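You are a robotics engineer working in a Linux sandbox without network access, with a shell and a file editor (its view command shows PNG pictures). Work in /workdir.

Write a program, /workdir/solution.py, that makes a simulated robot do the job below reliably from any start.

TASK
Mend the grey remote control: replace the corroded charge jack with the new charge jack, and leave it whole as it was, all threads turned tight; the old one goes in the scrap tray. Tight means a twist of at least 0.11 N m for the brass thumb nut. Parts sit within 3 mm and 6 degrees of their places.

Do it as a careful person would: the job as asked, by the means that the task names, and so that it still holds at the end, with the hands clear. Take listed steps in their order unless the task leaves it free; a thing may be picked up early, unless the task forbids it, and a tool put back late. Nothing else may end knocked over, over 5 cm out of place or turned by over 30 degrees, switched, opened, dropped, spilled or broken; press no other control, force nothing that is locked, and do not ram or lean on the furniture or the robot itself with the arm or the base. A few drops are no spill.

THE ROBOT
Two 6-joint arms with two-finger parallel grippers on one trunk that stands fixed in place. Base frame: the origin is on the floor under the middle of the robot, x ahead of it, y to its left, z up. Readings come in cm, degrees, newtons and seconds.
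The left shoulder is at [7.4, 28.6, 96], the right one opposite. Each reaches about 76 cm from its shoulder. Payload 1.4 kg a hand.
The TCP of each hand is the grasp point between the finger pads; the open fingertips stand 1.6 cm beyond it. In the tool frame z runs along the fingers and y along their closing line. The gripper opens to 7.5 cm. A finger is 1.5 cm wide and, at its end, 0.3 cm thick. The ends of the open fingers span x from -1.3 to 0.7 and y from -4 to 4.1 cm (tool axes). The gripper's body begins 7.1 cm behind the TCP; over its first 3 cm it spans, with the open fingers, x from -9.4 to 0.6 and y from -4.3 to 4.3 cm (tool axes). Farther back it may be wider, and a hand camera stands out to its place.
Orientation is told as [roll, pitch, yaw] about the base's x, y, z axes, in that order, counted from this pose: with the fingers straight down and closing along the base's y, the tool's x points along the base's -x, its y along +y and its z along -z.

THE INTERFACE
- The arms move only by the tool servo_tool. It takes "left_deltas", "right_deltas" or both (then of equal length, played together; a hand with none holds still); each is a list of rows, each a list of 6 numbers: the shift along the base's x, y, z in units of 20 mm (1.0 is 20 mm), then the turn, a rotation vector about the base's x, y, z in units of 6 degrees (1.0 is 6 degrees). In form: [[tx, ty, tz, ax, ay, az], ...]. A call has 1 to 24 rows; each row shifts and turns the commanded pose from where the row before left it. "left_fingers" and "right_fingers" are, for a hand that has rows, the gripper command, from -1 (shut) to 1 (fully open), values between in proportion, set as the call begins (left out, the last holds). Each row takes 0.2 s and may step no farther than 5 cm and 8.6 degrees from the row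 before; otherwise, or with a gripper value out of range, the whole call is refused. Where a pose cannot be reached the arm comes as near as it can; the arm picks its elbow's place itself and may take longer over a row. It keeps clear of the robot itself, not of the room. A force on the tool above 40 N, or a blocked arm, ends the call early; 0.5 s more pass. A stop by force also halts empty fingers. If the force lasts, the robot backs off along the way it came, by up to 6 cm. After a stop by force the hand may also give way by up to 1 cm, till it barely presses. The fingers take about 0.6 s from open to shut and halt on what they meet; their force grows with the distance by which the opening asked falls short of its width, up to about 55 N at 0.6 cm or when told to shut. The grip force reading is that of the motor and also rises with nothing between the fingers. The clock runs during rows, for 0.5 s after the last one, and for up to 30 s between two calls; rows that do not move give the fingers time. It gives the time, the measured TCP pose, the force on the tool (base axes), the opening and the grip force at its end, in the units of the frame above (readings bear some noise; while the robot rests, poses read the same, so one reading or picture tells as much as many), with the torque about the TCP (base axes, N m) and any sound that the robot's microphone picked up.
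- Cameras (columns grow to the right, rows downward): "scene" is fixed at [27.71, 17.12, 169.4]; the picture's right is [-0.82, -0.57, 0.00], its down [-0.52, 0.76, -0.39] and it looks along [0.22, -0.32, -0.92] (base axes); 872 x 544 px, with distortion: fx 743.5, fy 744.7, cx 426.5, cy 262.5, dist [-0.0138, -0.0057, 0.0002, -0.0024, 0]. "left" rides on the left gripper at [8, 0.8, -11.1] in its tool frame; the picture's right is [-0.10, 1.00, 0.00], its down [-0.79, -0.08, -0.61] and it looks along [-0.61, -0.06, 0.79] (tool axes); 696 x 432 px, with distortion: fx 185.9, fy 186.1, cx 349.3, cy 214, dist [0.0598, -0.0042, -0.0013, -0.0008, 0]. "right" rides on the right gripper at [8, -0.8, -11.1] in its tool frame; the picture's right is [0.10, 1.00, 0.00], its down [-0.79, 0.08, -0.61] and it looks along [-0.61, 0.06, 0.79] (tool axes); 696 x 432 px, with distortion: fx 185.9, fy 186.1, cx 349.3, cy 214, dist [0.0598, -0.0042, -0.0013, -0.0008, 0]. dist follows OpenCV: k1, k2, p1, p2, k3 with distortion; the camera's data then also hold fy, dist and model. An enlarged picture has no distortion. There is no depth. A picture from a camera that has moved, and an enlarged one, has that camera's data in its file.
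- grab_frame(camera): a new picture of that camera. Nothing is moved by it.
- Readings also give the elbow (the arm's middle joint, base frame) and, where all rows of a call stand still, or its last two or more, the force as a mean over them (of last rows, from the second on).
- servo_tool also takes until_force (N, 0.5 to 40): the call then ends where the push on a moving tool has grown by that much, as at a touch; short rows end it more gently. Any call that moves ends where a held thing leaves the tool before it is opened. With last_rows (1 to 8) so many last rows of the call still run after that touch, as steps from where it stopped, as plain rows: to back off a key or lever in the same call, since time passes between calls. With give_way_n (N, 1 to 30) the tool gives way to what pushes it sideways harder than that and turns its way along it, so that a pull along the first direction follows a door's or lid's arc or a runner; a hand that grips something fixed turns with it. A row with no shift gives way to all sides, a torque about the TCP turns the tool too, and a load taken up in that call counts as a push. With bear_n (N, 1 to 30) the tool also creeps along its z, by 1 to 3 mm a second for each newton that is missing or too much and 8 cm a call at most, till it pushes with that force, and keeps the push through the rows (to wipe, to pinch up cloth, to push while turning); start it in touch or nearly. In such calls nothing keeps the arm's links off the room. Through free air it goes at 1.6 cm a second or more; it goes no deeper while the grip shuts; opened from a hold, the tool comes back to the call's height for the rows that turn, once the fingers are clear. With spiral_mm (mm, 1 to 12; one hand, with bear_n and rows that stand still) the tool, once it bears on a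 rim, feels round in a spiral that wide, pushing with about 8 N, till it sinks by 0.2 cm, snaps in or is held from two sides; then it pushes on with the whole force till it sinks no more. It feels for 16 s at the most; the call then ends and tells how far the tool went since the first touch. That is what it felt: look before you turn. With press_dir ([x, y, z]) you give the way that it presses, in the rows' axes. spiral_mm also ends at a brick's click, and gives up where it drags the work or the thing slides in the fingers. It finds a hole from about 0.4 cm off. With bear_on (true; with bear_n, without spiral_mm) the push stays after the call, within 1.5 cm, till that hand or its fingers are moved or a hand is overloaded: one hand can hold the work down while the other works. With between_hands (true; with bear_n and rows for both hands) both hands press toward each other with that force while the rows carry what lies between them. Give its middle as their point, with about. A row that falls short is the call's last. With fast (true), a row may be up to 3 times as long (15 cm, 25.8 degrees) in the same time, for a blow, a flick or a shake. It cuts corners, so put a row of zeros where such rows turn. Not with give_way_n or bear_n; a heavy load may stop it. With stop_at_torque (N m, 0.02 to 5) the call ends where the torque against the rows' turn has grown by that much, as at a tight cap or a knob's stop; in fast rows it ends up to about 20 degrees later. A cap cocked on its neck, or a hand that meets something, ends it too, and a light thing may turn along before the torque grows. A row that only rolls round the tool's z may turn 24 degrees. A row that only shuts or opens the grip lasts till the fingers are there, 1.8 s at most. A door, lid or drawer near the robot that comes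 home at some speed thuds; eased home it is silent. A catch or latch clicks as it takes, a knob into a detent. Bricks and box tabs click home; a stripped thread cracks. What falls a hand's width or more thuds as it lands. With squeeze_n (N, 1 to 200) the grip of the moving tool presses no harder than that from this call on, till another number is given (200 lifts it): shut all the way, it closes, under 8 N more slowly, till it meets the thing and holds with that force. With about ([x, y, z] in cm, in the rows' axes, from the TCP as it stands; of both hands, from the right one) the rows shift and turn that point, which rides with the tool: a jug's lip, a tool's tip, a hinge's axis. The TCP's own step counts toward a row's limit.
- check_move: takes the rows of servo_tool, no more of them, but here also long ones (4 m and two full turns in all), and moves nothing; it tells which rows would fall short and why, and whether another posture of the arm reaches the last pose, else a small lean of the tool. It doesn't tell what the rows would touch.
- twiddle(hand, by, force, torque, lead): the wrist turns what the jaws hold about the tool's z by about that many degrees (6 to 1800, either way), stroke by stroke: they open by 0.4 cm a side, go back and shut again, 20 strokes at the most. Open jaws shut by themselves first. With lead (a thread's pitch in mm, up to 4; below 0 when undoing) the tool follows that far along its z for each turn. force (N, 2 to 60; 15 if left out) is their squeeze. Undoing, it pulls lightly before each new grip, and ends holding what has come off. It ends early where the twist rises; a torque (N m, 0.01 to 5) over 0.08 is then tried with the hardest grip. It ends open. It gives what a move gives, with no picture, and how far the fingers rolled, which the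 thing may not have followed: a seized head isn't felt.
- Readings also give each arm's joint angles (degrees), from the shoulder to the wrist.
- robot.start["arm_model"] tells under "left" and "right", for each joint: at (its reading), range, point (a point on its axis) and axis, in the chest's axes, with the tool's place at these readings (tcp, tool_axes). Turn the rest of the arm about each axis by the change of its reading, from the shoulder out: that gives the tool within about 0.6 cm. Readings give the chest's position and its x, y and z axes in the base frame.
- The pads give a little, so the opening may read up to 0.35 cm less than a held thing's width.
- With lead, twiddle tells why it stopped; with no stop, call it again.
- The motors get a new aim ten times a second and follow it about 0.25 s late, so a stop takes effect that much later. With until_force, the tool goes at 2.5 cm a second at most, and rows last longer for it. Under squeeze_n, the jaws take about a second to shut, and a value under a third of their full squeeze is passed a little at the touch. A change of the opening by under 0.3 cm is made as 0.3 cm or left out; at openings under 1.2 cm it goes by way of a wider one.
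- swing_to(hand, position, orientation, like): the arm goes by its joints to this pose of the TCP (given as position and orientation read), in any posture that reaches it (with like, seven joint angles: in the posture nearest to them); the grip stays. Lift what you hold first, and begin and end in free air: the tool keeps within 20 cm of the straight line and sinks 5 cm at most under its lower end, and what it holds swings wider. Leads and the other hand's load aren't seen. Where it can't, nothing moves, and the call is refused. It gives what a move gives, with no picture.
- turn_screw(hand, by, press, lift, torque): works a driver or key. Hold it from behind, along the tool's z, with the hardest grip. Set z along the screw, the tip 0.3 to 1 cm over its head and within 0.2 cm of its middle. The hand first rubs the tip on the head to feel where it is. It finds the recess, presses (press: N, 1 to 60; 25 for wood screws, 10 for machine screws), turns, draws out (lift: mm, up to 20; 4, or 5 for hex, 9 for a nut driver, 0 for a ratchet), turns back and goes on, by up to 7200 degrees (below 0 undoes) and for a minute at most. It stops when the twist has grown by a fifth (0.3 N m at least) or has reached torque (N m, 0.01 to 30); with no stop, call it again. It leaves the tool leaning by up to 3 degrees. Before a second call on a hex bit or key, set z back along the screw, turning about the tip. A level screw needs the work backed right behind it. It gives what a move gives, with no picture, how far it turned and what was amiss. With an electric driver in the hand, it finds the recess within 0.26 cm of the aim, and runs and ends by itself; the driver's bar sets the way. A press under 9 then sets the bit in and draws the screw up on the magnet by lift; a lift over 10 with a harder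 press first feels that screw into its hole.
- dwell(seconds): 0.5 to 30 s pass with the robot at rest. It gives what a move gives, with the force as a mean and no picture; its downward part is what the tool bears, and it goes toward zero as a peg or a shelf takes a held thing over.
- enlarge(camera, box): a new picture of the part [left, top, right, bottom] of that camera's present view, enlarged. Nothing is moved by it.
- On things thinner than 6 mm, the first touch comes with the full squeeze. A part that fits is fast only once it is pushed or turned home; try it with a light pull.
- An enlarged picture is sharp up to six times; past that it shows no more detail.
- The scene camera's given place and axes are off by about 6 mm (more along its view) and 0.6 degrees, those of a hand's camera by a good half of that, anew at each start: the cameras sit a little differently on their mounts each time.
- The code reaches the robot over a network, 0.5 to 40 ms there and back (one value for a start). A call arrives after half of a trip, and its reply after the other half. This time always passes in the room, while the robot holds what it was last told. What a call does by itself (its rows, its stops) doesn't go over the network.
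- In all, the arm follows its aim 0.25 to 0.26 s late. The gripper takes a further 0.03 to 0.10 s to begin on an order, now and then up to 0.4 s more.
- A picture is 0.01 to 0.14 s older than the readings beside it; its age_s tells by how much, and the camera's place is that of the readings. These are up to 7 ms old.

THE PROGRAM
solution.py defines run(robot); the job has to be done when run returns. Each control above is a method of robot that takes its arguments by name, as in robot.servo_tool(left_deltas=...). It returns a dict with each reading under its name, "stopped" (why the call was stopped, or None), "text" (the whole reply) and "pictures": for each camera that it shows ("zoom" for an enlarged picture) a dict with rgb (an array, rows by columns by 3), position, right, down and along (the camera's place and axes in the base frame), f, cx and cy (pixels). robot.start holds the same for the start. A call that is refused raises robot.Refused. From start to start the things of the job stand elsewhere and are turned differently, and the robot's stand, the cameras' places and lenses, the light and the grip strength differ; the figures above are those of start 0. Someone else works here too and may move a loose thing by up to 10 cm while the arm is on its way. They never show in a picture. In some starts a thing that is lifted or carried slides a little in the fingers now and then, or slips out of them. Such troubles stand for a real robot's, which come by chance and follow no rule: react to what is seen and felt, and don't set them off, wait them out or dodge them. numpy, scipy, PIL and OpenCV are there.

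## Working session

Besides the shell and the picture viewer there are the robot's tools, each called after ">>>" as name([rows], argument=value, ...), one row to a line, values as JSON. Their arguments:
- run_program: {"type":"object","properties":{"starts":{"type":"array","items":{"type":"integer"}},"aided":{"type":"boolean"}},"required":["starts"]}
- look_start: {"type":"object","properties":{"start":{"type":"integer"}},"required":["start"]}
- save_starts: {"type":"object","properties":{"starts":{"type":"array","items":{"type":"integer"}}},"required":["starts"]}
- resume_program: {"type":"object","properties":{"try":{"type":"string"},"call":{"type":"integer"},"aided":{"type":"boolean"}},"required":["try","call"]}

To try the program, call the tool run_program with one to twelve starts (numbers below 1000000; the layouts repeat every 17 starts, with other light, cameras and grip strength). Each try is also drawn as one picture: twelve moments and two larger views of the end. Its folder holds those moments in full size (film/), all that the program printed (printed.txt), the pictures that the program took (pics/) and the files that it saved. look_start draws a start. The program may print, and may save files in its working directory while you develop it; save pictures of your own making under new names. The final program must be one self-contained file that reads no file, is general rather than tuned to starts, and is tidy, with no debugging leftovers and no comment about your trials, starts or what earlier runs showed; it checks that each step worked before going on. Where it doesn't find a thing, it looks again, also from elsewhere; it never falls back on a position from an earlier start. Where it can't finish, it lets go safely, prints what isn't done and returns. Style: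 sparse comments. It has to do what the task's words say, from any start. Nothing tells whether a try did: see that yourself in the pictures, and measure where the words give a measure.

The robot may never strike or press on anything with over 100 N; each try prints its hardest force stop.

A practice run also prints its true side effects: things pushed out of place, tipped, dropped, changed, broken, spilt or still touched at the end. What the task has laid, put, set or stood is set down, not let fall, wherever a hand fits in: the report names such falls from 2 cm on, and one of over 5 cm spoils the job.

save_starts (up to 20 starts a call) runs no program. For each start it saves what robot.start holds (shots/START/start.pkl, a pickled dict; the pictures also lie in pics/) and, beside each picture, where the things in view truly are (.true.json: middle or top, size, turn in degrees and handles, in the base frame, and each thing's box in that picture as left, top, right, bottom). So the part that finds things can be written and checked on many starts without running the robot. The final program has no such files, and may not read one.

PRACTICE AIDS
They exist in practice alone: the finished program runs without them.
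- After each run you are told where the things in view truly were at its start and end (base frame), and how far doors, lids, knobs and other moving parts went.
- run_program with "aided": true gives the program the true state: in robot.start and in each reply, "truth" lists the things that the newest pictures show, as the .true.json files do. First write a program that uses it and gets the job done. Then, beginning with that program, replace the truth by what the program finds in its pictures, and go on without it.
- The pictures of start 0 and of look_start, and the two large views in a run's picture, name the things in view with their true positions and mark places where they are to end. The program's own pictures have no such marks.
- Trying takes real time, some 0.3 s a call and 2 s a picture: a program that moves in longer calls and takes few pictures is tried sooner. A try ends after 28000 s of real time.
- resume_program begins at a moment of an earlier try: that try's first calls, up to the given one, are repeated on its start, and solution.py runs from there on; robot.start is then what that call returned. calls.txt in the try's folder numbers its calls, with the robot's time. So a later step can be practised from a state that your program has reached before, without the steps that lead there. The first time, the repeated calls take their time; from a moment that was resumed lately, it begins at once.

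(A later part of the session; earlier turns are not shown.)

```bash
cd /workdir && cat src/a_geometry.py src/b_models.py src/d_arm.py
```

```text
"""Replace the charge jack of the grey remote control.

Lengths are in cm. The work frame has its origin on the mat under the clamp's stud, with y
along the battery pack and z up. The arms' readings are too coarse for the fits, so each hand
camera finds its own pose from the remote's edges and the hands are steered by that.
"""
import contextlib
import itertools

import cv2
import numpy as np
from scipy.ndimage import gaussian_filter1d
from scipy.spatial.transform import Rotation
from scipy.special import log_ndtr

DEG = np.pi / 180
FINGERS_DOWN = np.diag([-1.0, 1.0, -1.0, 1.0])
TIPS = np.array([0, 0, 1.6])
inv = np.linalg.inv
norm = np.linalg.norm


class Trouble(Exception):
    pass


# ---------------------------------------------------------------- poses

def pose(shift=(0, 0, 0), turn=(0, 0, 0)):
    T = np.eye(4)
    T[:3, :3] = cv2.Rodrigues(np.array(turn, float))[0]
    T[:3, 3] = shift
    return T


def frame(place, axes):
    return pose(place, Rotation.from_matrix(np.transpose(axes)).as_rotvec())


def turn_of(T):
    return Rotation.from_matrix(T[:3, :3]).as_rotvec()


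def flat(x, y, z=0.0, yaw=0.0):
    return pose((x, y, z), (0, 0, yaw * DEG))


def yaw_of(T):
    return np.arctan2(-T[0, 1], T[1, 1]) / DEG


def hand_at(x, y, z, yaw, pitch=0.0):
    """Tool pose with the fingertips at x, y, z; pitch below 0 leans the wrist toward the camera."""
    return flat(x, y, z, yaw) @ pose(turn=(0, pitch * DEG, 0)) @ FINGERS_DOWN @ pose(-TIPS)


def raised(T, height):
    return pose((0, 0, height)) @ T


def turned(T, turn, about):
    return pose(about, turn) @ pose(-np.asarray(about)) @ T


def apply(T, points):
    return np.asarray(points, float) @ T[:3, :3].T + T[:3, 3]


def gap(T, goal):
    """Shift and turn that take T to goal, in the outer frame's axes."""
    return np.r_[goal[:3, 3] - T[:3, 3], turn_of(goal @ inv(T))]


def advanced(T, step):
    moved = pose(turn=step[3:]) @ T
    moved[:3, 3] = T[:3, 3] + step[:3]
    return moved


def spread(shift, degrees):
    return np.r_[np.ones(3) * shift, np.ones(3) * degrees * DEG]


def corners(low, high):
    return np.array(list(itertools.product(*zip(low, high))), float)


# ---------------------------------------------------------------- shapes
# An edge sample holds: point, tangent, normal of the face it bounds, normal of a neighbouring
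# face that must be turned away for it to show, and the colour mix that rises into the face.

LIGHT, DARK, GREEN = (0.33, 0.34, 0.33), (-0.33, -0.34, -0.33), (-1, 2.2, -1.5)
WARM, RED, YELLOW, GOLD, WHITE = (1, 0, -0.5), (1, -1, 0), (0.5, 0.5, -1), (1, 0.3, -0.5), (0, 0, 1)
UP, DOWN, ANY = (0, 0, 1), (0, 0, -1), (0, 0, 0)


def line(a, b, colour, face=UP, away=ANY, step=0.15, margin=0.1):
    a, b = np.array(a, float), np.array(b, float)
    length = norm(b - a)
    along = (b - a) / length
    places = np.linspace(margin, length - margin, max(2, int((length - 2 * margin) / step)))
    return np.array([[a + s * along, along, face, away, colour] for s in places])


def patch(x0, x1, y0, y1, z, colour, **spacing):
    ring = [(x0, y0, z), (x1, y0, z), (x1, y1, z), (x0, y1, z)]
    return np.concatenate([line(ring[i - 1], ring[i], colour, **spacing) for i in range(4)])


def prism(ring, z0, z1, colour, **spacing):
    """The outline of an upright convex body."""
    low, high = (np.c_[ring, np.full(len(ring), z)] for z in (z0, z1))
    sides = np.cross(np.roll(low, -1, 0) - low, UP)
    sides /= norm(sides, axis=1, keepdims=True)
    runs = []
    for i in range(len(ring)):
        for a, b, left, right in ((high[i - 1], high[i], UP, sides[i - 1]),
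                                  (low[i - 1], low[i], sides[i - 1], DOWN),
                                  (low[i], high[i], sides[i - 1], sides[i])):
            runs += [line(a, b, colour, left, right, **spacing), line(b, a, colour, right, left, **spacing)]
    return np.concatenate(runs)


def block(low, high, colour, **spacing):
    (x0, y0, z0), (x1, y1, z1) = low, high
    return prism([(x0, y0), (x1, y0), (x1, y1), (x0, y1)], z0, z1, colour, **spacing)


def circle(radius, count):
    angles = np.arange(count) * 2 * np.pi / count
    return radius * np.c_[np.cos(angles), np.sin(angles)]


def disc(x, y, z, radius, colour, count=12):
    return np.array([[(x + radius * c, y + radius * s, z), (-s, c, 0), UP, ANY, colour]
                     for c, s in circle(1, count)])


def carried(T, edges):
    out = edges.copy()
    out[:, :4] = edges[:, :4] @ T[:3, :3].T
    out[:, 0] += T[:3, 3]
    return out


REMOTE_EDGES = np.concatenate([
    patch(-2.37, 12.53, -5.018, 13.369, 6.057, DARK, step=0.3, margin=1.0),
    block((2.31, 1.095, 6.73), (11.65, 7.165, 6.87), WARM, step=0.3, margin=0.05),
    patch(4.082, 6.483, 5.858, 6.765, 6.9, LIGHT),
    patch(4.065, 6.292, 5.262, 5.698, 6.9, LIGHT),
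    patch(7.92, 8.477, 8.432, 10.886, 5.47, LIGHT, step=0.2),
    patch(5.139, 5.671, 8.39, 10.743, 5.47, LIGHT, step=0.2),
    patch(7.922, 8.472, -2.639, -0.165, 5.47, LIGHT, step=0.2),
    patch(5.127, 5.671, -2.691, -0.308, 5.47, LIGHT, step=0.2)])

# One finger's outline as its camera sees it; y is counted from the pad.
FINGER = np.array([(-2.305, 0.025, -0.53), (-0.535, 0, 1.487), (0.503, 0.021, 1.578),
                   (0.6, 0.267, 1.6), (0.608, 0.763, -1.214), (0.65, 1.888, -3.966),
                   (0.7, 3.4, -7.3), (-9.4, 0.1, -7.3)])


def finger_outlines(width):
    return [(FINGER + (0, width / 2, 0)) * (1, side, 1) for side in (1, -1)]


def finger_edges(width):
    plus, minus = finger_outlines(width)
    runs = [*zip(plus[1:6], plus[:5]), *zip(minus[:5], minus[1:6])]
    return np.concatenate([line(a, b, DARK, (0.6, 0, -0.8), step=min(0.12, norm(b - a) / 15),
                                margin=max(0.08, 0.15 * norm(b - a))) for a, b in runs])


def hand_points(width):
    """Points on the outside of the hand and its camera."""
    runs = [(outline[i - 1], outline[i]) for outline in finger_outlines(width) for i in range(len(FINGER))]
    for box in (((-9.4, -4.8, -12), (0.7, 4.8, -7.1)), ((0, -2.5, -14), (10, 2.5, -9.3))):
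        runs += [(a, b) for a, b in itertools.combinations(corners(*box), 2) if (a != b).sum() == 1]
    return np.concatenate([np.linspace(a, b, int(norm(b - a) / 0.6) + 2) for a, b in runs])


def clearance(points, boxes):
    least = np.inf
    for place, low, high in boxes:
        local = apply(inv(place), points)
        outside = np.maximum(np.subtract(low, local), local - high)
        least = min(least, (norm(np.maximum(outside, 0), axis=1) + np.minimum(outside.max(1), 0)).min())
    return least


BENCH_HEIGHT = 75.2
MAT = (-9.4, -26.6), (20.6, 30.9)
REMOTE_BOXES = [(np.eye(4), *box) for box in (
    ((-2.65, -5.3, 0), (12.8, 13.65, 6.1)), ((1.9, -4, 6), (12, 12.3, 7.2)), ((2.3, 1, 7), (11.7, 7.2, 8.2)),
    ((12.8, -4, 1), (14.7, 12.5, 6)), ((-0.3, -0.3, 6), (0.3, 0.3, 8.3)),
    *(((x, y, 0), (x + 3, y + 3, 3.3)) for x in (-3.6, 10.75) for y in (-6.25, 11.6)))]


class Part:
    """A loose thing. Its frame lies on its underside, turned like the work frame when it is seated."""

    def __init__(self, name, box, edges, seat=None, hold=(0, 0.35), yaw=90, weight=0.0, round_=False):
        self.name, self.box, self.edges, self.hold, self.yaw = name, np.array(box), edges, hold, yaw
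        self.weight, self.round = weight, round_
        self.size = self.box[1] - self.box[0]
        self.seat = None if seat is None else pose(seat)
        self.pose = None

    def corners(self, margin=0.0):
        return corners(self.box[0] - margin, self.box[1] + margin)

    def across(self, grip):
        return self.size[0] if self.round else round(abs(grip[:3, 1]) @ self.size, 2)

    def grip(self, pitch=-11, turn=0):
        """The tool's pose in the part's frame."""
        y, z = self.hold
        if self.yaw < 0:  # the leaning fingers must pass the case's end wall
            y = min(0, 0.27 + 2.2 * np.tan(pitch * DEG)) * (turn == 0)
        return hand_at(0, y, z + 0.6 * abs(np.sin(pitch * DEG)), self.yaw + turn, pitch)


def make_parts():
    nut = [prism(circle(0.88, 20), 0.03, 1.37, YELLOW, margin=0.07),
           disc(0, 0, 1.4, 0.86, ANY, 20), disc(0, 0, 1.4, 0.31, DARK)]
    base = block((-0.9, -2.8, 0), (0.9, 2.75, 1), RED, margin=0.3)
    tongue = block((-0.9, 2.35, 1.4), (0.9, 7, 1.75), RED, margin=0.2)
    clamp = [base[base[:, 0, 1] < 1.8], tongue[tongue[:, 0, 1] > 3],
             disc(0, -2, 1, 0.25, (-1, 0, 0)), disc(0, 0, 1, 0.3, (-1, 0, 0))]
    pack = [block((-1.38, -4.95, 0.05), (1.38, 4.95, 2.71), YELLOW, step=0.3, margin=0.5),
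            patch(-0.807, 0.807, 0.52, 4.54, 2.81, WHITE, step=0.2)]
    jack_box, jack_seat = ((-0.75, -1.1, 0), (0.75, 1.1, 1.4)), (0, 12.25, 3.3)
    jack = lambda colour, step: block((-0.72, -1.075, 0), (0.72, 1.075, 1.33), colour, step=step, margin=0.2)
    marks = [patch(-0.645, 0.645, 0.63, 0.972, 1.4, LIGHT),
             *(patch(x - 0.1, x + 0.1, -0.975, -0.315, 1.4, GOLD, margin=0.06) for x in (-0.45, 0, 0.45))]
    return (Part("thumb nut", ((-0.9, -0.9, 0), (0.9, 0.9, 1.4)),
                 np.concatenate(nut), (0, 0, 7.3), round_=True),
            Part("pack clamp", ((-0.9, -2.8, 0), (0.9, 7, 1.75)), np.concatenate(clamp), (0, 0, 6.3), (0.8, 0.35)),
            Part("battery pack", ((-1.4, -5, 0), (1.4, 5, 2.8)), np.concatenate(pack), (0, 8.3, 4.9), (0, 1.3),
                 -90, weight=2.0),
            Part("corroded jack", jack_box, jack(GREEN, 0.1), jack_seat, (0, 0.6), -90),
            Part("new jack", jack_box, np.concatenate([jack(DARK, 0.25), *marks]), jack_seat, (0, 0.6), -90),
            Part("scrap tray", ((-3.5, -4.5, 0), (3.5, 4.5, 1.8)),
                 block((-3.45, -4.45, 0.1), (3.45, 4.45, 1.8), WARM, step=0.3, margin=0.9)))


# ---------------------------------------------------------------- arms

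class Chain:
    MOVING = [0, 1, 3, 4, 5, 6]

    def __init__(self, model, chest):
        self.start = np.radians(model["at"])[self.MOVING]
        self.points = np.array(model["point"])[self.MOVING] + chest
        axes = np.array(model["axis"])[self.MOVING]
        self.axes = axes / norm(axes, axis=1, keepdims=True)
        self.home = frame(np.add(model["tcp"], chest), model["tool_axes"])
        self.low, self.high = np.radians(model["range"])[self.MOVING].T + [[4 * DEG], [-4 * DEG]]
        self.low[2] = 30 * DEG  # the elbow stays well bent
        self.neutral = np.array([25, 35, 80, 60, 90, 0]) * DEG

    def forward(self, q):
        """Tool pose and its Jacobian."""
        T, points, axes = np.eye(4), [], []
        for point, axis, angle in zip(self.points, self.axes, q - self.start):
            points.append(apply(T, point))
            axes.append(T[:3, :3] @ axis)
            joint = pose(turn=axis * angle)
            joint[:3, 3] = point - joint[:3, :3] @ point
            T = T @ joint
        T = T @ self.home
        return T, np.c_[np.cross(axes, T[:3, 3] - points), axes].T


def solve(forward, goal, q):
    """Joint angles at which forward gives the goal, or None."""
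    for _ in range(30):
        T, J = forward(q)
        error = gap(T, goal)
        if abs(error).max() < 1e-5:
            return q
        step = np.linalg.lstsq(J, error, rcond=None)[0]
        q = q + step * min(1, 0.4 / abs(step).max())
        q[2] = max(q[2], 20 * DEG)
    return None


def eased(n):
    return np.r_[np.arange(1, n), n - 0.4, n - 0.1, n] / n


SAFE_HEIGHT = 11.5


class Arm:
    STIFFNESS = np.array([8000, 8000, 8000, 1000, 1000, 1000])  # N cm per radian
    JERK = np.array([0.14, 0.2, 0.3, 0.07, 0.05, 0.1]) * DEG  # scatter of a small move
    SUBSETS = [np.array(s) for s in itertools.product((False, True), repeat=6) if any(s)]

    def __init__(self, robot, name):
        start = robot.start
        self.robot, self.name = robot, name
        self.side = 1 if name == "left" else -1
        self.chain = Chain(start["arm_model"][name], start["chest position"])
        self.q = self.chain.start
        self.note(start)
        self.command = self.read
        self.wide = Shot(start["pictures"][name])
        self.mount = inv(self.read) @ self.wide.given
        self.lag = np.array([[0.6, 1.5, 0.8, 1.25, 1.1, 0.95], [0.65, 1.9, 1.15, 1.25, 1.1, 0.95]]) * DEG
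        self.locate(np.eye(4))
        self.load = self.held = None
        self.aim = self.way = self.push = None

    def note(self, reply):
        get = lambda key: np.array(reply[f"{self.name}_{key}"], float)
        turn = Rotation.from_euler("xyz", get("orientation"), degrees=True).as_rotvec()
        self.read = pose(get("position"), turn) @ FINGERS_DOWN
        told = np.radians(get("joint angles"))[Chain.MOVING]
        exact = solve(self.chain.forward, self.read, told)
        self.q = told if exact is None else exact
        self.width, self.squeeze = float(get("grip_width")), float(get("grip_force"))
        self.force, self.torque = get("ft_force"), get("wrist_torque")
        self.heard = str(reply.get("heard") or "")
        self.reply = reply  # LOG
        return reply

    # Where the tool truly is: the readings, plus joint offsets learnt from pictures.

    def locate(self, work):
        self.to_work = inv(work)
        self.bias = np.zeros(10)
        self.bias_doubt = np.diag(np.r_[np.full(6, 2 * DEG), 2, 2, 0.7, 5 * DEG] ** 2)
        self.trim = np.eye(4)
        self.fixes = []

    def modelled(self, q, bias):
        T, J = self.chain.forward(q + bias[:6])
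        W = pose(bias[6:9], (0, 0, bias[9])) @ self.to_work
        return W @ T, np.r_[W[:3, :3] @ J[:3], W[:3, :3] @ J[3:]]

    def true(self, q):
        T, J = self.modelled(q, self.bias)
        return T @ self.trim, J

    @property
    def tool(self):
        return self.true(self.q)[0]

    @property
    def camera(self):
        return self.tool @ self.mount

    def learn(self, q, camera):
        tool, before, P = camera @ inv(self.mount), self.bias, self.bias_doubt
        for _ in range(3):
            T = self.modelled(q, self.bias)[0]
            H = np.array([gap(T, self.modelled(q, self.bias + d)[0]) for d in 1e-4 * np.eye(10)]).T / 1e-4
            gain = P @ H.T @ inv(H @ P @ H.T + np.diag(spread(0.1, 0.25) ** 2))
            self.bias = before + gain @ (gap(T, tool) + H @ (self.bias - before))
        drift = np.r_[np.full(6, 0.03 * DEG), 0.02, 0.02, 0, 0.03 * DEG]
        self.bias_doubt = P - gain @ H @ P + np.diag(drift ** 2)
        self.trim = inv(self.modelled(q, self.bias)[0]) @ tool
        self.fixes.append((q, camera))

    def zoom(self, points, masked=True):
        """An enlarged picture of these points, given in the tool's frame."""
        uv = np.clip(self.wide.pixels(apply(inv(self.mount), points)), 0, self.wide.size)
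        half = np.maximum(np.ptp(uv, axis=0) / 2, self.wide.size / 12)
        middle = np.clip((uv.max(0) + uv.min(0)) / 2, half, self.wide.size - half)
        box = [int(v) for v in (*(middle - half), *(middle + half))]
        shot = Shot(self.robot.enlarge(camera=self.name, box=box)["pictures"]["zoom"])
        if masked:
            self.mask(shot)
        return shot

    def mask(self, shot):
        for outline in finger_outlines(self.width):
            shot.hide(apply(inv(self.mount), outline), hull=False)
        shot.hide(apply(inv(self.mount), corners((-9.4, -4.6, -13), (0.7, 4.6, -6.6))))

    def fix(self):
        """Find the tool's true pose from the remote's edges, if they are in view."""
        view, edges = inv(self.mount), carried(inv(self.tool), REMOTE_EDGES)
        self.wide.clear[:] = 1
        self.mask(self.wide)
        keep, uv, _ = self.wide.visible(carried(view, edges))
        near = edges[keep, 0][(abs(uv - self.wide.centre + (0, 30)) < (200, 130)).all(1)]
        if keep.sum() < 110 or self.camera[2, 3] < 12:
            return False
        for wide_search in (not self.fixes or len(near) < 110, True):
            if wide_search:
                shot = self.zoom(np.concatenate([edges[keep, 0] + c for c in corners((-3, -3, 0), (3, 3, 0))]))
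                guesses = [pose((0, 0, z), (0, 0, a * DEG)) for z in range(-2, 3) for a in range(-12, 13, 3)]
                search = spread(3, 4), 0.25 * shot.f, guesses
            else:
                shot = self.zoom(np.concatenate([near + 0.5, near - 0.5]))
                search = spread(0.5, 0.5), 0.05 * shot.f
            if self.load:
                shot.hide(apply(view @ self.held, self.load.corners()))
            D, share, count = shot.match(view, edges, *search)
            LOG(self, "fix", gap(np.eye(4), D), share, count, shot)
            if share > 0.5 and count > 70:
                self.learn(self.q, self.tool @ inv(D) @ self.mount)
                return True
        return False

    def find_fingers(self):
        """Correct the camera's place on the hand from where it sees the open fingers."""
        shot = self.zoom(corners((-1, -5.5, -3), (1.5, 5.5, 2.5)), masked=False)
        guesses = [pose(self.mount[:3, 2] * d) for d in np.arange(-1.2, 1.3, 0.3)]
        D, share, _ = shot.match(inv(self.mount), finger_edges(self.width), spread(1, 0.15), 0.08 * shot.f, guesses)
        LOG(self, "fingers", gap(np.eye(4), D), share, _, shot)
        if share > 0.6:
            self.mount, fixes = inv(D) @ self.mount, self.fixes
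            self.locate(inv(self.to_work))
            for q, camera in fixes:
                self.learn(q, camera)
        return share > 0.6

    # Moving: every joint sticks until its command leads by that joint's lag.

    def posture(self, goal, q=None):
        q = solve(self.true, goal, self.chain.neutral if q is None else q)
        return q if q is not None and (q >= self.chain.low).all() and (q <= self.chain.high).all() else None

    def reaches(self, goal):
        return all(self.posture(raised(goal, height)) is not None for height in (-1, 3))

    def leant(self, T, degrees):
        """The pose with the wrist leant toward the shoulder."""
        tips = apply(T, TIPS)
        axis = np.cross(UP, apply(self.to_work, self.chain.points[0]) - tips)
        return turned(T, axis / norm(axis) * degrees * DEG, tips)

    def above(self, T, height):
        """A posture with the fingertips over those of T, at this height or more."""
        T = raised(T, max(0, height - apply(T, TIPS)[2]))
        for degrees in range(0, 50, 6):
            q = self.posture(self.leant(T, degrees))
            if q is not None:
                return q
        raise Trouble(f"a place is out of the {self.name} arm's reach")

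    def send(self, commands, opening=None, **options):
        rows = []
        longest = np.array([4.5, 8.2 * DEG]) * (3 if options.get("fast") else 1)
        for q in commands:
            T = self.chain.forward(q)[0]
            step = gap(self.command, T)
            n = int((norm(step.reshape(2, 3), axis=1) / longest).max()) + 1
            rows += [(step / n / spread(2, 6)).tolist()] * n
            self.command = T
        if opening is not None:
            options[f"{self.name}_fingers"] = float(np.clip(opening / 3.75 - 1, -1, 1))
        rows = rows or [[0.0] * 6]
        for i in range(0, len(rows), 24):
            reply = self.note(self.robot.servo_tool(**{f"{self.name}_deltas": rows[i:i + 24]}, **options))
            why = reply["stopped"] or next((key for key in reply if "out of reach" in key), None)
            if why:
                LOG(self, "STOP", why, self.force, self.width, self.heard)
                self.command = self.read
                self.anchor()
                raise Trouble(f"the {self.name} arm stopped: {why}")

    def anchor(self):
        """Set the command outright, where the hand is: summed rows drift, and a stop loses it."""
        self.aim, T = None, self.chain.forward(self.q + self.lead(0) + self.strain(self.q))[0]
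        angles = Rotation.from_matrix((T @ FINGERS_DOWN)[:3, :3]).as_euler("xyz", degrees=True)
        with contextlib.suppress(self.robot.Refused):
            before = self.read  # LOG
            self.note(self.robot.swing_to(hand=self.name, position=T[:3, 3].tolist(), orientation=angles.tolist(),
                                          like=np.insert(self.q / DEG, 2, 0).tolist()))
            LOG(self, "anchor", gap(before, self.read), self.reply["stopped"] or "")
            self.command = T

    def lead(self, way):
        """The command's lead for joints going this way (-1 to 1 each)."""
        return (self.lag[0] - self.lag[1]) / 2 + way * self.lag.mean(0)

    def strain(self, q, force=(0, 0, 0), twist=0.0, point=TIPS):
        """The further lead that bears the load and exerts a force (N) and a twist (N m)."""
        T, J = self.true(q)
        force = np.add(force, (0, 0, self.load.weight if self.load else 0))
        torque = np.cross(T[:3, :3] @ point, force) + (0, 0, 100 * twist)
        return J.T @ np.r_[force, torque] / self.STIFFNESS

    def follow(self, path, learn=False, force=(0, 0, 0), **options):
        """Run through joint postures, then take the strain off the joints."""
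        aim, way, commands = self.q, np.zeros(6), []
        for q in path:
            going = (abs(q - aim) > self.JERK / 2) | ((q - aim) * way > 0)
            way = np.where(going, np.sign(q - aim), way)
            lead = self.lead(way) + self.strain(q, force)
            if len(path) > 1 and not commands:
                commands.append(aim + lead)
            aim = np.where(going, q, aim)
            commands.append(aim + lead)
        before, self.aim = self.q, None
        self.send(commands + commands[-1:] * 2 + [aim + self.lead(0) + self.strain(aim)], **options)
        LOG(self, "DATA", before, path, commands[-1], way, learn)
        if learn:
            for j in np.flatnonzero(way):
                short = (aim[j] - self.q[j]) * way[j]
                self.lag[int(way[j] < 0), j] += np.clip(0.5 * short, -0.25 * DEG, 0.25 * DEG)

    def line_to(self, goal, step, q):
        """Postures along a straight line, slowing toward its end."""
        start = self.true(q)[0]
        way = gap(start, goal)
        n = int(max(norm(way[:3]) / step, norm(way[3:]) / (7 * DEG))) + 1
        path = []
        for share in eased(n):
            q = solve(self.true, advanced(start, way * share), q)
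            if q is None:
                raise Trouble(f"a place is out of the {self.name} arm's reach")
            path.append(q)
        return path

    def go(self, goal, step=1.5, **options):
        self.follow(self.line_to(goal, step, self.q), **options)
        LOG(self, "go", gap(self.tool, goal), self.heard)

    def travel(self, goal, height=SAFE_HEIGHT, **options):
        """Rise, cross over by the joints, and come down to the goal."""
        self.anchor()
        here, there = apply(self.tool, TIPS), apply(goal, TIPS)
        if norm((there - here)[:2]) < 1.2 and norm(gap(self.tool, goal)[3:]) < 10 * DEG:
            height = max(here[2], there[2])
        up, over = self.above(self.tool, height), self.above(goal, height)
        n = int(abs((over - up) / (np.array([4, 4, 5, 7, 7, 7]) * DEG)).max()) + 1
        path = self.line_to(self.true(up)[0], 1.5, self.q)
        for share in eased(n):
            q = up + (over - up) * share
            T = self.true(q)[0]
            path.append(q if apply(T, TIPS)[2] > height - 0.3 else self.above(T, height))
        if there[2] < height:
            path += self.line_to(self.true(self.above(goal, 0))[0], 1.5, over)
        self.follow(path, True, **options)
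        LOG(self, "travel", gap(self.tool, goal), self.heard)

    def drive(self, stages, point=TIPS):
        """Move in contact. A stage is a goal, the force to exert there and a number of rows."""
        if self.aim is None:
            self.aim, self.way, self.push = self.q, np.zeros(6), self.strain(self.q)
        commands = []
        for goal, force, rows in stages:
            q = self.line_to(goal, 5, self.aim)[-1]
            step, push = q - self.aim, self.strain(q, force, point=point)
            self.way = np.where(abs(step) > 0.15 * DEG, np.sign(step), self.way * (0, 1, 1, 0, 0, 0))
            commands += list(np.linspace(self.aim + self.push, q + push, rows + 1)[1:] + self.lead(self.way))
            self.aim, self.push = q, push
        self.send(commands + commands[-1:])
        LOG(self, "drive", gap(goal, self.tool), force, self.force, self.width, self.heard)

    def jacobian(self, point):
        T, J = self.true(self.q)
        J[:3] += np.cross(J[3:].T, T[:3, :3] @ point).T
        return J

    def straight_pull(self):
        """A pull of 1 N upward, aimed so that the hand springs nearly straight up when it comes free."""
        J = self.jacobian(TIPS)[:3]
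        force = np.linalg.solve(J / self.STIFFNESS @ J.T, UP)
        return force / force[2] * (0.7, 0.7, 1)

    def relax(self):
        self.aim = None
        self.send([self.q + self.lead(0) + self.strain(self.q)])

    def miss(self, goal, point):
        return gap(self.tool @ pose(point), goal @ pose(point))

    def nudge(self, goal, slack, point):
        """One small move, by those joints that give the best chance of ending within the slack."""
        A, wanted = self.jacobian(point) / slack[:, None], self.miss(goal, point) / slack
        options = []
        for moving in self.SUBSETS:
            step = np.zeros(6)
            B = A[:, moving]
            step[moving] = np.linalg.solve(B.T @ B + np.diag((0.03 * norm(B, axis=0)) ** 2), B.T @ wanted)
            step[abs(step) < self.JERK / 2] = 0
            scatter = np.hypot(norm(A * (step != 0) * (self.JERK + 0.03 * abs(step)), axis=1), 0.2)
            left = abs(A @ step - wanted)
            options.append(((log_ndtr((1 - left) / scatter) + log_ndtr((1 + left) / scatter)).sum(), step))
        step = max(options, key=lambda option: option[0])[1]
        before = self.q  # LOG
        self.follow([self.q + step], True)
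        LOG(self, "nudge", self.miss(goal, point), step / DEG, (self.q - before) / DEG)

    def settle(self, goal, slack, point=TIPS, tries=6):
        for _ in range(tries):
            if (abs(self.miss(goal, point)) < slack).all():
                return True
            self.nudge(goal, slack, point)
        return (abs(self.miss(goal, point)) < slack).all()

    def align(self, goal, slack, point=TIPS, looks=5):
        """Settle on the goal until a picture confirms it."""
        for _ in range(looks):
            self.fix()
            if (abs(self.miss(goal, point)) < slack).all():
                return True
            self.settle(goal, 0.8 * slack, point, 3)
        return False

    def grip(self, opening, **options):
        self.send([], opening, **options)
        LOG(self, "grip", self.width, self.squeeze, self.heard)
```

```bash
cd /workdir && cat src/c_vision.py dev/devtools.py dev/drv.sh dev/build.py dev/ed.py dev/lib.py dev/show.py; cat /tmp/plan.py; cat solution.py
```

```text
# ---------------------------------------------------------------- vision

class Shot:
    """A picture; points are given to it in the camera's frame."""

    def __init__(self, picture):
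        self.rgb = np.asarray(picture["rgb"], np.float32)
        self.f = picture["f"]
        self.centre = np.array([picture["cx"], picture["cy"]])
        self.k1, self.k2 = picture.get("dist", (0, 0))[:2]
        self.given = frame(picture["position"], [picture[k] for k in ("right", "down", "along")])
        self.size = np.array(self.rgb.shape[1::-1])
        self.clear = np.ones(self.rgb.shape[:2], np.uint8)

    def pixels(self, points):
        ray = points[..., :2] / np.maximum(points[..., 2:], 0.05)
        r2 = np.minimum((ray ** 2).sum(-1, keepdims=True), 6)
        return self.f * ray * (1 + self.k1 * r2 + self.k2 * r2 ** 2) + self.centre

    def hide(self, points, hull=True, border=2):
        outline = np.clip(self.pixels(points), -9000, 9000).round().astype(np.int32)
        outline = cv2.convexHull(outline) if hull else outline
        cv2.fillPoly(self.clear, [outline], 0)
        cv2.polylines(self.clear, [outline], True, 0, 2 * border)

    def shows(self, uv):
        inside = ((uv > 3) & (uv < self.size - 4)).all(-1)
        at = np.where(inside[..., None], uv, 0).round().astype(int)
        return inside & (self.clear[at[..., 1], at[..., 0]] > 0)

    @staticmethod
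    def facing(edges):
        return ((edges[:, 2] * edges[:, 0]).sum(1) < 0) & ((edges[:, 3] * edges[:, 0]).sum(1) >= 0)

    def share_shown(self, edges):
        return self.visible(edges)[0].sum() / self.facing(edges).sum()

    def visible(self, edges):
        """The samples that should show, with their pixels and inward normals."""
        uv = self.pixels(edges[:, 0])
        keep = self.facing(edges) & self.shows(uv) & (edges[:, 0, 2] > 1)
        along = self.pixels(edges[keep, 0] + 0.01 * edges[keep, 1]) - uv[keep]
        along /= norm(along, axis=1, keepdims=True) + 1e-12
        return keep, uv[keep], along[:, ::-1] * (1, -1)

    def offsets(self, uv, normals, colours, reach):
        """Distance along each normal to the nearest strong edge of the right colour."""
        s = np.arange(-reach - 2, reach + 2.01, 0.5)
        profile = 0
        for aside in (-1, 0, 1):
            start = uv + aside * normals[:, ::-1] * (1, -1)
            at = (start[:, None] + normals[:, None] * s[:, None]).astype(np.float32)
            profile = profile + cv2.remap(self.rgb, at[..., 0], at[..., 1], cv2.INTER_LINEAR,
                                          borderMode=cv2.BORDER_REPLICATE) / 3
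        change = 2 * gaussian_filter1d(profile, 1.6, axis=1, order=1, mode="nearest")
        slope = np.where(colours.any(1)[:, None], np.einsum("nsc,nc->ns", change, colours), norm(change, axis=2) / 2)
        middle = slope[:, 1:-1]
        peak = (middle >= slope[:, :-2]) & (middle > slope[:, 2:]) & (abs(s[1:-1]) <= reach)
        score = np.where(peak, middle, 0) * np.exp(-0.5 * (s[1:-1] / reach) ** 2)
        rows, k = np.arange(len(uv)), score.argmax(1) + 1
        a, b, c = slope[rows, k - 1], slope[rows, k], slope[rows, k + 1]
        found = score.max(1) > 2.5
        return np.where(found, s[k] + 0.25 * (a - c) / np.minimum(a - 2 * b + c, -1e-6), 0), found

    def best_shifts(self, guesses, radius, coarse):
        """For each set of edge samples: how well it matches at best, and that shift in pixels."""
        small = cv2.GaussianBlur(np.sqrt(self.rgb + 10), (0, 0), 0.9 * coarse)[::coarse, ::coarse]
        r = int(np.ceil(radius / coarse))
        slopes = np.pad(np.array(np.gradient(small, axis=(1, 0))), ((0, 0), (r, r + 1), (r, r + 1), (0, 0)))
        fields = {}
        for edges in guesses:
            keep, uv, normals = self.visible(edges)
            total = np.zeros((2 * r + 1, 2 * r + 1), np.float32)
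            for (u, v), n, colour in zip((uv / coarse).round().astype(int), normals.astype(np.float32),
                                         map(tuple, edges[keep, 4])):
                if colour not in fields:
                    field = slopes @ np.float32(colour)
                    fields[colour] = field / (norm(field, axis=0) + 0.25)
                window = fields[colour][:, v:v + 2 * r + 1, u:u + 2 * r + 1]
                total += np.maximum(n[0] * window[0] + n[1] * window[1], 0) ** 2
            place = np.unravel_index(total.argmax(), total.shape)
            yield total.max() / (len(uv) + 10), (np.array(place[::-1]) - r) * float(coarse)

    def fit(self, view, edges, doubt, shift, coarse):
        """Pull an edge model with the pose `view` onto the picture, starting `shift` pixels aside."""
        D, matched = np.eye(4), None
        for reach in [0, *(coarse * np.array([4, 3, 3, 2.5, 2, 1.5, 1, 1, 0.75]))]:
            T = view @ D
            seen = carried(T, edges)
            keep, uv, normals = self.visible(seen)
            if keep.sum() < 8:
                return D, 0.0, 0
            if reach:
                offset, found = self.offsets(uv, normals, seen[keep, 4], reach)
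                weight = found / (1 + (offset / max(0.3 * coarse, reach / 3)) ** 2) ** 2
                matched = found & (abs(offset) < coarse / 2)
            else:
                offset, weight = normals @ shift, np.ones(len(uv))
            points = seen[keep, 0]
            pull = np.c_[normals, -(normals * points[:, :2]).sum(1) / points[:, 2]]
            pull = (pull * self.f / points[:, 2:]) @ T[:3, :3]
            J = np.c_[pull, np.cross(edges[keep, 0], pull)]
            weight = weight * (2 / coarse) ** 2
            step = np.linalg.solve(J.T @ (J * weight[:, None]) + np.diag(doubt ** -2.0),
                                   J.T @ (weight * offset) - gap(np.eye(4), D) / doubt ** 2)
            D = D @ pose(step[:3], step[3:])
        return D, matched.mean(), matched.sum()

    def match(self, view, edges, doubt, radius, guesses=(np.eye(4),), coarse=2):
        """Correct the pose `view` of an edge model; doubt is its uncertainty in its own axes.

        Gives the correction, the share of the visible samples that match, and their number.
        """
        thinned = edges[::1 + self.visible(carried(view, edges))[0].sum() // 200]
        starts = zip(self.best_shifts([carried(view @ g, thinned) for g in guesses], radius, coarse), guesses)
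        fits = []
        for (_, shift), guess in sorted(starts, key=lambda start: -start[0][0])[:4]:
            D, share, count = self.fit(view @ guess, edges, doubt, shift, coarse)
            fits.append((guess @ D, share, count))
        return max(fits, key=lambda found: found[1] * found[2] / (found[2] + 10))

    def colours(self, points):
        """The colours at these points, and whether each of them shows."""
        uv = self.pixels(points).astype(np.float32)
        smooth = cv2.GaussianBlur(self.rgb, (0, 0), 0.8)
        return cv2.remap(smooth, uv[..., 0], uv[..., 1], cv2.INTER_LINEAR), self.shows(uv) & (points[..., 2] > 1)


def grid(low, high, z, step):
    x, y = np.meshgrid(*(np.arange(a, b, step) for a, b in zip(low, high)))
    return np.dstack([x, y, np.full(x.shape, z)])


def blobs(mask, places, thin=3):
    """The places of each connected patch of a mask."""
    mask = cv2.morphologyEx(mask.astype(np.uint8), cv2.MORPH_OPEN, np.ones((thin, thin), np.uint8))
    count, labels = cv2.connectedComponents(mask)
    return [places[labels == label] for label in range(1, count)]


def tints(rgb):
    """How much redder than green, and how much greener than blue, whatever the brightness."""
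    logs = np.log(rgb + 8)
    return logs[..., 0] - logs[..., 1], logs[..., 1] - logs[..., 2]


def spot_remote(shot, camera, height):
    """The work frame that best explains a red clamp, a yellow pack and blue mat round the case."""
    step, half = 0.35, 17.5
    places = grid((5, -55), (85, 55), height + 7, step)
    rgb, shown = shot.colours(apply(inv(camera), places))
    redder, greener = tints(rgb)
    seen = np.dstack([(redder > 0.42) & (greener < 0.45 * redder), (greener > 0.55) & (redder < 0.55 * greener),
                      redder + greener < -0.2]) - (0.15, 0.15, 0.5)
    seen = (seen * shown[..., None]).astype(np.float32)
    middle, best = pose((5.1, 4.2, 0)), (-np.inf, None)
    for yaw in range(-180, 180, 4):
        local = apply(middle @ flat(0, 0, 0, -yaw), grid((-half, -half), (half, half), 0, step))
        within = lambda x, y, dx, dy: (abs(local[..., :2] - (x, y)) < (dx, dy)).all(-1) * 1.0
        expected = np.dstack([within(0, 2.1, 0.9, 4.9), 0.7 * within(0, 8.3, 1.4, 5),
                              0.1 * within(5.1, 4.2, 11, 13) - 0.17 * within(5.1, 4.2, 8.3, 10)])
        _, score, _, (u, v) = cv2.minMaxLoc(cv2.matchTemplate(seen, expected.astype(np.float32), cv2.TM_CCORR))
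        if score * step ** 2 > best[0]:
            best = (score * step ** 2, flat(*(places[v, u, :2] + half), height, yaw) @ inv(middle))
    return best


# development-only helpers, exec'd after the src files
import pickle, time
np.set_printoptions(precision=2, suppress=True, linewidth=220)
class Counted:
    def __init__(s,robot,n=0): s.r=robot; s.n=n; s.start=robot.start; s.Refused=robot.Refused; s.truth={}; s.see(robot.start)
    def see(s,r):
        for t in r.get('truth') or []:
            if 'centre' in t: s.truth[t['name']]=t
    def __getattr__(s,k):
        f=getattr(s.r,k)
        def g(**kw):
            s.n+=1; r=f(**kw); s.see(r); return r
        return g
def LOG(arm,tag,*a):
    out=[]
    if tag=='DATA':
        T,J=arm.chain.forward(arm.q)
        pickle.dump(dict(n=getattr(arm.robot,'n',0),h=arm.name,a=a,q=arm.q,T=T,J=J,w=arm.width,sq=arm.squeeze,F=arm.force,M=arm.torque),DATAF); DATAF.flush(); return
    for i,v in enumerate(a):
        if isinstance(v,Shot): keep_shot(arm,v,tag); continue
        if i==0 and isinstance(v,np.ndarray) and v.shape==(6,): v=v/spread(1,1)
        if isinstance(v,np.ndarray) and v.shape==(4,4): v=np.r_[v[:3,3],Rotation.from_matrix(v[:3,:3]).as_euler('xyz',degrees=True)]
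        out.append('['+' '.join('%.2f'%x for x in v.ravel())+']' if isinstance(v,np.ndarray) else '%.2f'%v if isinstance(v,float) else str(v))
    print(getattr(arm.robot,'n',''),arm.name[0],tag,*out,file=LOGF,flush=True)
LOGF=open('log.txt','a'); DATAF=open('data.pkl','ab')
def save_state(robot,*arms,**extra):
    d=dict(arms={a.name:{k:(v.__dict__ if k in('chain','wide') else v) for k,v in a.__dict__.items() if k not in('robot','reply','load')} for a in arms},extra=extra)
    pickle.dump(d,open(f'state{robot.n}.pkl','wb')); print('state',robot.n)
def load_state(robot,path):
    d=pickle.load(open(path,'rb')); out=[]
    for n,s in d['arms'].items():
        a=Arm.__new__(Arm); a.__dict__.update(s); a.robot=robot; a.load=None
        for k,c in (('chain',Chain),('wide',Shot)): o=c.__new__(c); o.__dict__.update(s[k]); setattr(a,k,o)
        a.aim=None; a.chain.neutral=np.array([25,35,80,60,90,0])*DEG; out.append(a)
    r=robot.dwell(seconds=0.5)
    for a in out: a.note(r)
    return (*out,d['extra'])
KEPT=[]
def keep(arm,shot,tag=''):
    KEPT.append(dict(n=arm.robot.n,tag=tag,h=arm.name,pic=dict(rgb=shot.rgb.astype(np.uint8),f=shot.f,cx=shot.centre[0],cy=shot.centre[1],free=shot.clear>0),tool=arm.tool,mount=arm.mount,w=arm.width))
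    pickle.dump(KEPT,open('kept.pkl','wb'))
def snap(arm,pts,tag=''): keep(arm,arm.zoom(apply(inv(arm.tool),pts)),tag)
def brief(r): return ' | '.join(l for l in r['text'].split('\n') if not any(k in l for k in ('elbow','chest','joint angles','position','orientation')))
NAMES={'thumb nut':'brass thumb nut','pack clamp':'red pack clamp','battery pack':'yellow battery pack','corroded jack':'corroded charge jack','new jack':'new charge jack','scrap tray':'scrap tray'}
def TRUTH(arm,part):
    T=arm.robot.truth; t=T.get(NAMES[part.name]); r=T.get('grey remote control')
    if not t or not r: return ''
    W=flat(*r['centre'][:2],75.2,r['yaw']+90)@pose((-6,-4.17,0))
    P=inv(W)@flat(*t['centre'],t['yaw']+90)@pose(-part.box.mean(0))
    return 'T(%.2f %.2f %.2f y%.0f t%d)'%(*P[:3,3],yaw_of(P),t['tilt'])
def save_job(job,index):
    rb=job.robot; job.robot=None
    for a in job.arms: a.robot=None; a.reply=None
    pickle.dump((job,index),open(f'job{rb.n}.pkl','wb'))
    job.robot=rb
    for a in job.arms: a.robot=rb
def load_job(robot,path):
    job,index=pickle.load(open(path,'rb')); job.robot=robot; r=robot.dwell(seconds=0.5)
    for a in job.arms: a.robot=robot; a.note(r)
    for p,n in zip(job.parts,make_parts()): p.__dict__.update(dict(n.__dict__,pose=p.pose))
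    return job,index
def dev_run(robot,resume=None,stop=99,attempts=4,skip=()):
    import traceback,os
    robot=Counted(robot,int(resume.split('job')[-1][:-4]) if resume else 0); t0=time.time()
    job,first=load_job(robot,'/workdir/runs/'+resume) if resume else (Repair(robot),0)
    out=[]
    try:
        for i,(title,step) in enumerate(job.steps()):
            if i<first or i>stop or i in skip: continue
            save_job(job,i); print('=====',i,title,robot.n,file=LOGF); out.append(f'{i}@{robot.n}')
            for k in range(attempts):
                try:
                    if k: job.recover()
                    step(); break
                except Trouble as e: out.append(f'[{robot.n} {e}]'); print('TROUBLE',e,file=LOGF); save_job(job,i)
            else: out.append('GAVE UP'); break
    except Exception: out.append(traceback.format_exc()[-900:])
    print(*out,'real %.0fs'%(time.time()-t0))

def keep_shot(arm,s,tag):
    d=dict(jpg=cv2.imencode('.jpg',s.rgb.astype(np.uint8),[1,95,cv2.IMWRITE_JPEG_SAMPLING_FACTOR,cv2.IMWRITE_JPEG_SAMPLING_FACTOR_444])[1],clear=cv2.imencode('.png',s.clear)[1],f=s.f,centre=s.centre,tool=arm.tool,mount=arm.mount,w=arm.width,held=arm.held,tag=tag,n=arm.robot.n,h=arm.name,last=getattr(s,'last',None))
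    pickle.dump(d,SHOTF); SHOTF.flush()
SHOTF=open('shots.pkl','ab')
_match=Shot.match
def _m(s,view,edges,*a,**k):
    r=_match(s,view,edges,*a,**k); s.last=dict(view=view,edges=edges.astype(np.float32) if len(edges)!=len(REMOTE_EDGES) else None,a=a,r=r,uv=s.visible(carried(view@r[0],edges))[1].astype(np.float32)); return r
Shot.match=_m
#!/bin/bash
# drv.sh "args of dev_run"
cat > /workdir/solution.py <<EOT
import sys; sys.path.insert(0,'/workdir/dev')
from lib import *
def run(robot): dev_run(robot,$1)
EOT
import glob,re
out=[]
for f in sorted(glob.glob('/workdir/src/*.py')):
    for l in open(f).read().rstrip('\n').split('\n'):
        if l.strip().startswith('LOG(') or l.rstrip().endswith('# LOG'): continue
        out.append(l)
    out+=['','']
s=re.sub(r'\n{4,}','\n\n\n','\n'.join(out).rstrip('\n')+'\n')
assert 'LOG' not in s and 'TRUTH' not in s
compile(s,'solution.py','exec')
open('/workdir/solution.py','w').write(s); print(len(s.split('\n')),'lines; longest',max(map(len,s.split('\n'))))
def sub(path,*pairs):
    p='/workdir/src/'+path if '/' not in path else path; s=open(p).read()
    for a,b in zip(pairs[::2],pairs[1::2]):
        if isinstance(a,tuple):
            i=s.index(a[0]); j=s.index(a[1],i+1) if a[1] else len(s); s=s[:i]+b+s[j:]
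        else:
            assert s.count(a)==1,(s.count(a),a); s=s.replace(a,b)
    open(p,'w').write(s)
import glob
for _f in sorted(glob.glob('/workdir/src/*.py'))+['/workdir/dev/devtools.py']:
    exec(compile(open(_f).read(),_f,'exec'))
# show.py RUN selector(python expr on n,tag,h) cols scale
import sys,glob; sys.path.insert(0,'/workdir/dev')
from mfit import *
def shots(run):
    f=open(glob.glob(f'/workdir/runs/{run}*/shots.pkl')[0],'rb')
    while True:
        try: yield pickle.load(f)
        except Exception: return
def toshot(d):
    s=Shot(dict(rgb=cv2.imdecode(d['jpg'],1),f=d['f'],cx=d['centre'][0],cy=d['centre'][1],position=(0,0,0),right=(1,0,0),down=(0,1,0),along=(0,0,1))); s.clear=cv2.imdecode(d['clear'],0); s.view=inv(d['tool']@d['mount']); return s
def draw(d,marks=True):
    im=np.ascontiguousarray((255*(cv2.imdecode(d['jpg'],1)/255)**.75).astype(np.uint8)[...,::-1])
    if d['last'] and marks:
        for u in d['last']['uv']: cv2.circle(im,(int(round(u[0])),int(round(u[1]))),1,(0,255,0),-1)
    cv2.putText(im,'%d %s %s %s'%(d['n'],d['h'][0],d['tag'],'%.2f'%d['last']['r'][1] if d['last'] else ''),(4,22),0,.8,(0,255,255),2); return im
if __name__=='__main__':
    D=[d for r in sys.argv[1].split(',') for d in shots(r) if eval(sys.argv[2],dict(d,share=d['last']['r'][1] if d['last'] else 0))]; print(len(D),[d['n'] for d in D])
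    sheet([draw(d) for d in D[:24]],int(sys.argv[3]),sc=float(sys.argv[4]))
import sys,json,os,time; sys.path.insert(0,'/workdir/dev'); os.chdir('/tmp')
import lib
from lib import *
class Rb: truth={}
def fmt(T): 
    p=apply(T,TIPS); e=Rotation.from_matrix((T@FINGERS_DOWN)[:3,:3]).as_euler('yxz',degrees=True); return '(%.0f %.0f y%.0f p%.0f r%.0f)'%(p[0],p[1],e[2],e[0],e[1])
for s in range(17):
    st=pickle.load(open(f'/workdir/shots/{s}/start.pkl','rb')); T={}; r=Rb(); r.start=st; t0=time.time()
    for c in ('scene','left','right'):
        for t in json.load(open(f'/workdir/shots/{s}/pics/000_{c}.true.json'))['things']:
            if 'centre' in t: T[t['name']]=t
    W=flat(*(np.array(T['grey remote control']['centre'][:2])-(6,4.17)),75.2)
    J=Repair(r); out=[]
    for a in J.arms: a.locate(W)
    for p in (J.new,J.tray): t=T[NAMES[p.name]]; p.pose=inv(W)@flat(*t['centre'][:2],75.2,t['yaw']+90)
    def sd(arm,goal): out.append(arm.name[0]+fmt(goal)); arm.load.pose=goal@arm.held; arm.load=None
    J.set_down=sd
    try:
        out.append(str([int(v) for v in J.stroke_ends()]))
        for p in J.parts[:3]:
            pi=J.seat_pitch(J.right,p); J.right.load=p; p.pose=None; J.right.held=inv(p.grip(pi)); J.park(J.right)
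        pi=J.seat_pitch(J.left,J.new); out.append('| jack')
        for k in range(2):
            hand,G,rolled,grip,fits=J.choose(J.grip_options(J.left,J.new,pi),3.1,J.new); out.append(hand.name[0].upper()+fmt(G)+'%.1f'%clearance(apply(G,hand_points(3.1)),J.obstacles(J.new)))
            if fits: break
            hand.load=J.new; J.new.pose=None; hand.held=inv(grip); J.park(hand,(J.left,pi))
    except Trouble as e: out.append(str(e))
    print(s,*out,'%.0fs'%(time.time()-t0))
import sys; sys.path.insert(0,'/workdir/dev')
from lib import *
def run(robot):
    robot=Counted(robot,159); job,_=load_job(robot,'/workdir/runs/031_start0/job159.pkl'); left,right=job.arms; self=job
    right.lag=np.array([[0.6, 1.5, 0.8, 1.25, 1.1, 0.95], [0.65, 1.9, 1.15, 1.25, 1.1, 0.95]])*DEG
    job.grip_in_seat(left,job.pack,slack(.12,.3,.2),hand_at(0,0.6,1.55,-90,-27))
    press = pose((0.4, 1.6, 6.3), (27 * DEG, 0, 0)) @ hand_at(0, 0, 0, 0, -11)
    corner, force = (0.55, 0, 1.55), np.array([0, 8, -22])
    self.resting.discard(right)
    right.travel(pose((0, -4, 5.5)) @ press, opening=0)
    right.fix()
    right.go(raised(press, 2.8))
    right.align(raised(press, 2.8), slack(0.2, 0.2, 0.3, 2))
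    right.go(press, 0.4)
    right.drive([(press, force, 8)], corner)
    R=left; R.grip(0,squeeze_n=200)
    R.fix(); start=R.tool; st=R.bias,R.trim,R.bias_doubt; up=R.straight_pull(); print(up)
    def T(tag):
        a=(R.tool@R.held)[:3,3]; R.fix(); t=robot.truth; P=R.tool@R.held; print(tag,a,P[:3,3],turn_of(P)/DEG,R.force[2],R.heard,[(t[k]['centre'],t[k]['tilt']) for k in('yellow battery pack','grey remote control')])
        R.bias,R.trim,R.bias_doubt=st; return P[2,3]
    for pull in range(8,36,2):
        R.drive([(start,pull*up,3)])
        if T(pull)>6.3: break
```

```bash
cd /workdir && ls runs | tail -30; cut -c1-230 runs/039_start0/log.txt | head -90; nproc; df -h /workdir | tail -1
```

```text
012_start2
013_start2
014_start2
015_start2
016_start2
017_start2
018_start2
019_start2
020_start2
021_start2
022_start2
023_start2
024_start2
025_start2
026_start2
027_start2
028_start2
029_start2
030_start2
031_start0
031_start1
031_start5
032_start5
033_start5
034_start5
035_start5
036_start0
037_start0
038_start0
039_start0
161 r anchor [0.01 0.00 0.00 -0.00 -0.00 -0.00] 
163 r travel [0.29 -0.16 -0.24 0.13 0.16 -0.20] 
164 l anchor [0.00 0.02 0.01 -0.09 0.04 0.08] 
166 l travel [0.05 -0.02 0.43 -0.15 -0.17 0.16] 
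167 l fix [-0.59 0.69 -0.09 -1.31 -2.10 -0.31] 0.37 153
168 l fix [-0.83 0.76 0.21 -1.09 -1.08 0.61] 0.70 295
169 l go [-0.02 -0.15 -0.25 0.01 0.07 -0.22] 
170 l fix [-0.01 0.01 0.01 -0.02 -0.04 -0.03] 0.69 292
171 l go [-0.17 -0.01 -0.54 0.40 0.29 -0.13] 
172 l fix [0.07 -0.00 -0.02 0.01 0.04 -0.02] 0.68 264
173 l nudge [-0.25 -0.01 -0.56 0.43 0.21 -0.17] [0.00 0.64 0.00 0.00 -0.22 0.00] [-0.13 0.12 -0.24 0.22 -0.07 -0.06]
174 l nudge [-0.16 0.07 -0.56 0.82 -0.01 -0.09] [0.00 0.66 0.00 0.00 -0.50 0.00] [-0.03 -0.13 0.34 -0.28 -0.45 0.04]
175 l nudge [0.11 0.04 0.13 0.53 -0.86 0.07] [0.00 0.63 0.00 0.00 -0.10 0.00] [0.04 0.79 -0.02 0.10 -0.33 -0.03]
176 l fix [0.05 0.03 -0.08 0.03 -0.02 -0.04] 0.69 253
177 l nudge [0.02 0.06 0.16 0.23 -0.52 -0.03] [0.00 -0.22 0.00 0.00 0.52 0.00] [0.02 0.06 -0.19 0.06 0.43 0.02]
178 l nudge [0.04 0.08 0.16 0.23 -0.52 -0.03] [0.00 -0.16 0.00 0.00 0.00 0.00] [0.03 -0.01 0.03 -0.03 0.01 0.03]
179 l nudge [0.05 0.05 0.19 0.23 -0.52 -0.03] [0.00 -0.18 0.00 0.00 0.00 0.00] [-0.02 -0.08 0.22 -0.13 -0.01 -0.02]
180 l fix [-0.04 0.02 -0.00 -0.10 -0.03 0.03] 0.70 258
181 l nudge [-0.00 -0.07 0.21 0.14 -0.45 0.40] [0.00 -0.24 0.00 0.00 0.00 -0.28] [-0.09 0.05 -0.14 0.19 0.00 -0.57]
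182 l nudge [0.01 -0.07 0.19 0.22 -0.54 0.14] [0.00 -0.22 0.00 0.00 0.00 0.42] [-0.02 -0.08 0.15 -0.15 -0.05 0.28]
183 l nudge [0.05 -0.03 0.19 0.22 -0.54 0.24] [0.00 -0.20 0.00 0.00 -0.09 0.00] [0.06 0.00 -0.01 0.02 -0.01 -0.04]
184 l fix [0.03 0.01 -0.04 0.05 -0.01 -0.03] 0.68 250
185 l nudge [0.03 0.01 0.20 0.21 -0.49 0.25] [0.00 -0.23 0.00 0.00 0.00 0.00] [-0.02 0.03 -0.08 0.06 -0.01 -0.02]
186 l nudge [0.03 0.09 0.04 0.31 -0.40 0.00] [0.00 -0.22 0.00 0.00 0.00 0.12] [0.08 -0.18 0.00 -0.07 0.08 0.34]
187 l fix [-0.02 -0.01 0.05 -0.03 0.04 -0.00] 0.70 260
188 l grip 2.83 33.40 
189 r anchor [0.00 -0.02 0.00 -0.00 -0.00 0.00] 
190 r travel [0.13 0.01 -0.02 -0.18 -0.17 -0.02] 
191 r fix [-0.17 -0.22 -0.07 -0.12 0.51 0.16] 0.75 302
192 r go [-0.05 0.04 -0.14 0.23 -0.01 0.08] 
193 r fix [-0.07 0.15 0.11 -0.07 0.04 -0.09] 0.74 279
194 r nudge [0.20 0.04 0.11 -0.15 -0.60 0.03] [0.00 0.39 0.00 -0.42 -0.70 0.00] [0.07 0.45 0.07 -0.06 -0.54 0.08]
195 r nudge [-0.03 0.05 0.11 -0.31 -0.09 0.08] [0.00 0.00 0.00 -0.50 -0.05 0.00] [-0.09 0.02 0.05 -0.59 -0.07 -0.02]
196 r fix [-0.01 -0.03 0.02 0.06 -0.05 0.06] 0.76 282
197 r go [-0.06 0.01 -0.22 -0.12 -0.01 0.22] 
198 r drive [-0.22 0.42 -0.84 0.67 0.39 0.55] [0.00 8.00 -22.00] [0.10 -5.80 21.00] 0.00 
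199 l grip 2.81 54.50 
200 l fix [0.10 -0.01 0.09 0.02 -0.04 -0.06] 0.62 232
201 l drive [0.07 0.01 0.18 -0.12 -0.17 0.09] [-1.42 1.97 8.00] [1.40 0.10 -4.80] 2.81 
202 l fix [-0.06 0.07 -0.15 -0.19 -0.13 0.01] 0.61 228
203 l drive [0.12 0.07 0.37 -0.01 -0.09 0.15] [-1.77 2.46 10.00] [-2.20 1.30 -8.60] 2.81 
204 l fix [-0.04 0.14 -0.24 -0.18 -0.07 -0.04] 0.62 234
205 l drive [0.13 0.09 0.48 -0.12 -0.17 0.19] [-2.13 2.96 12.00] [3.30 -2.40 -6.20] 2.81 
206 l fix [-0.04 0.14 -0.30 -0.26 -0.20 -0.04] 0.60 230
207 l drive [0.17 0.11 0.73 -0.11 -0.08 0.25] [-2.48 3.45 14.00] [0.20 -1.40 -9.10] 2.81 
208 l fix [-0.04 0.18 -0.33 -0.23 -0.21 -0.09] 0.61 224
209 l drive [0.55 -0.52 3.87 -2.63 -1.99 0.31] [-2.84 3.94 16.00] [2.10 -1.40 -3.60] 2.81 
210 l fix [0.00 0.19 -0.20 -0.26 -0.06 -0.11] 0.66 254
2
/dev/vda        252G  3.2G   78G   4% /
```

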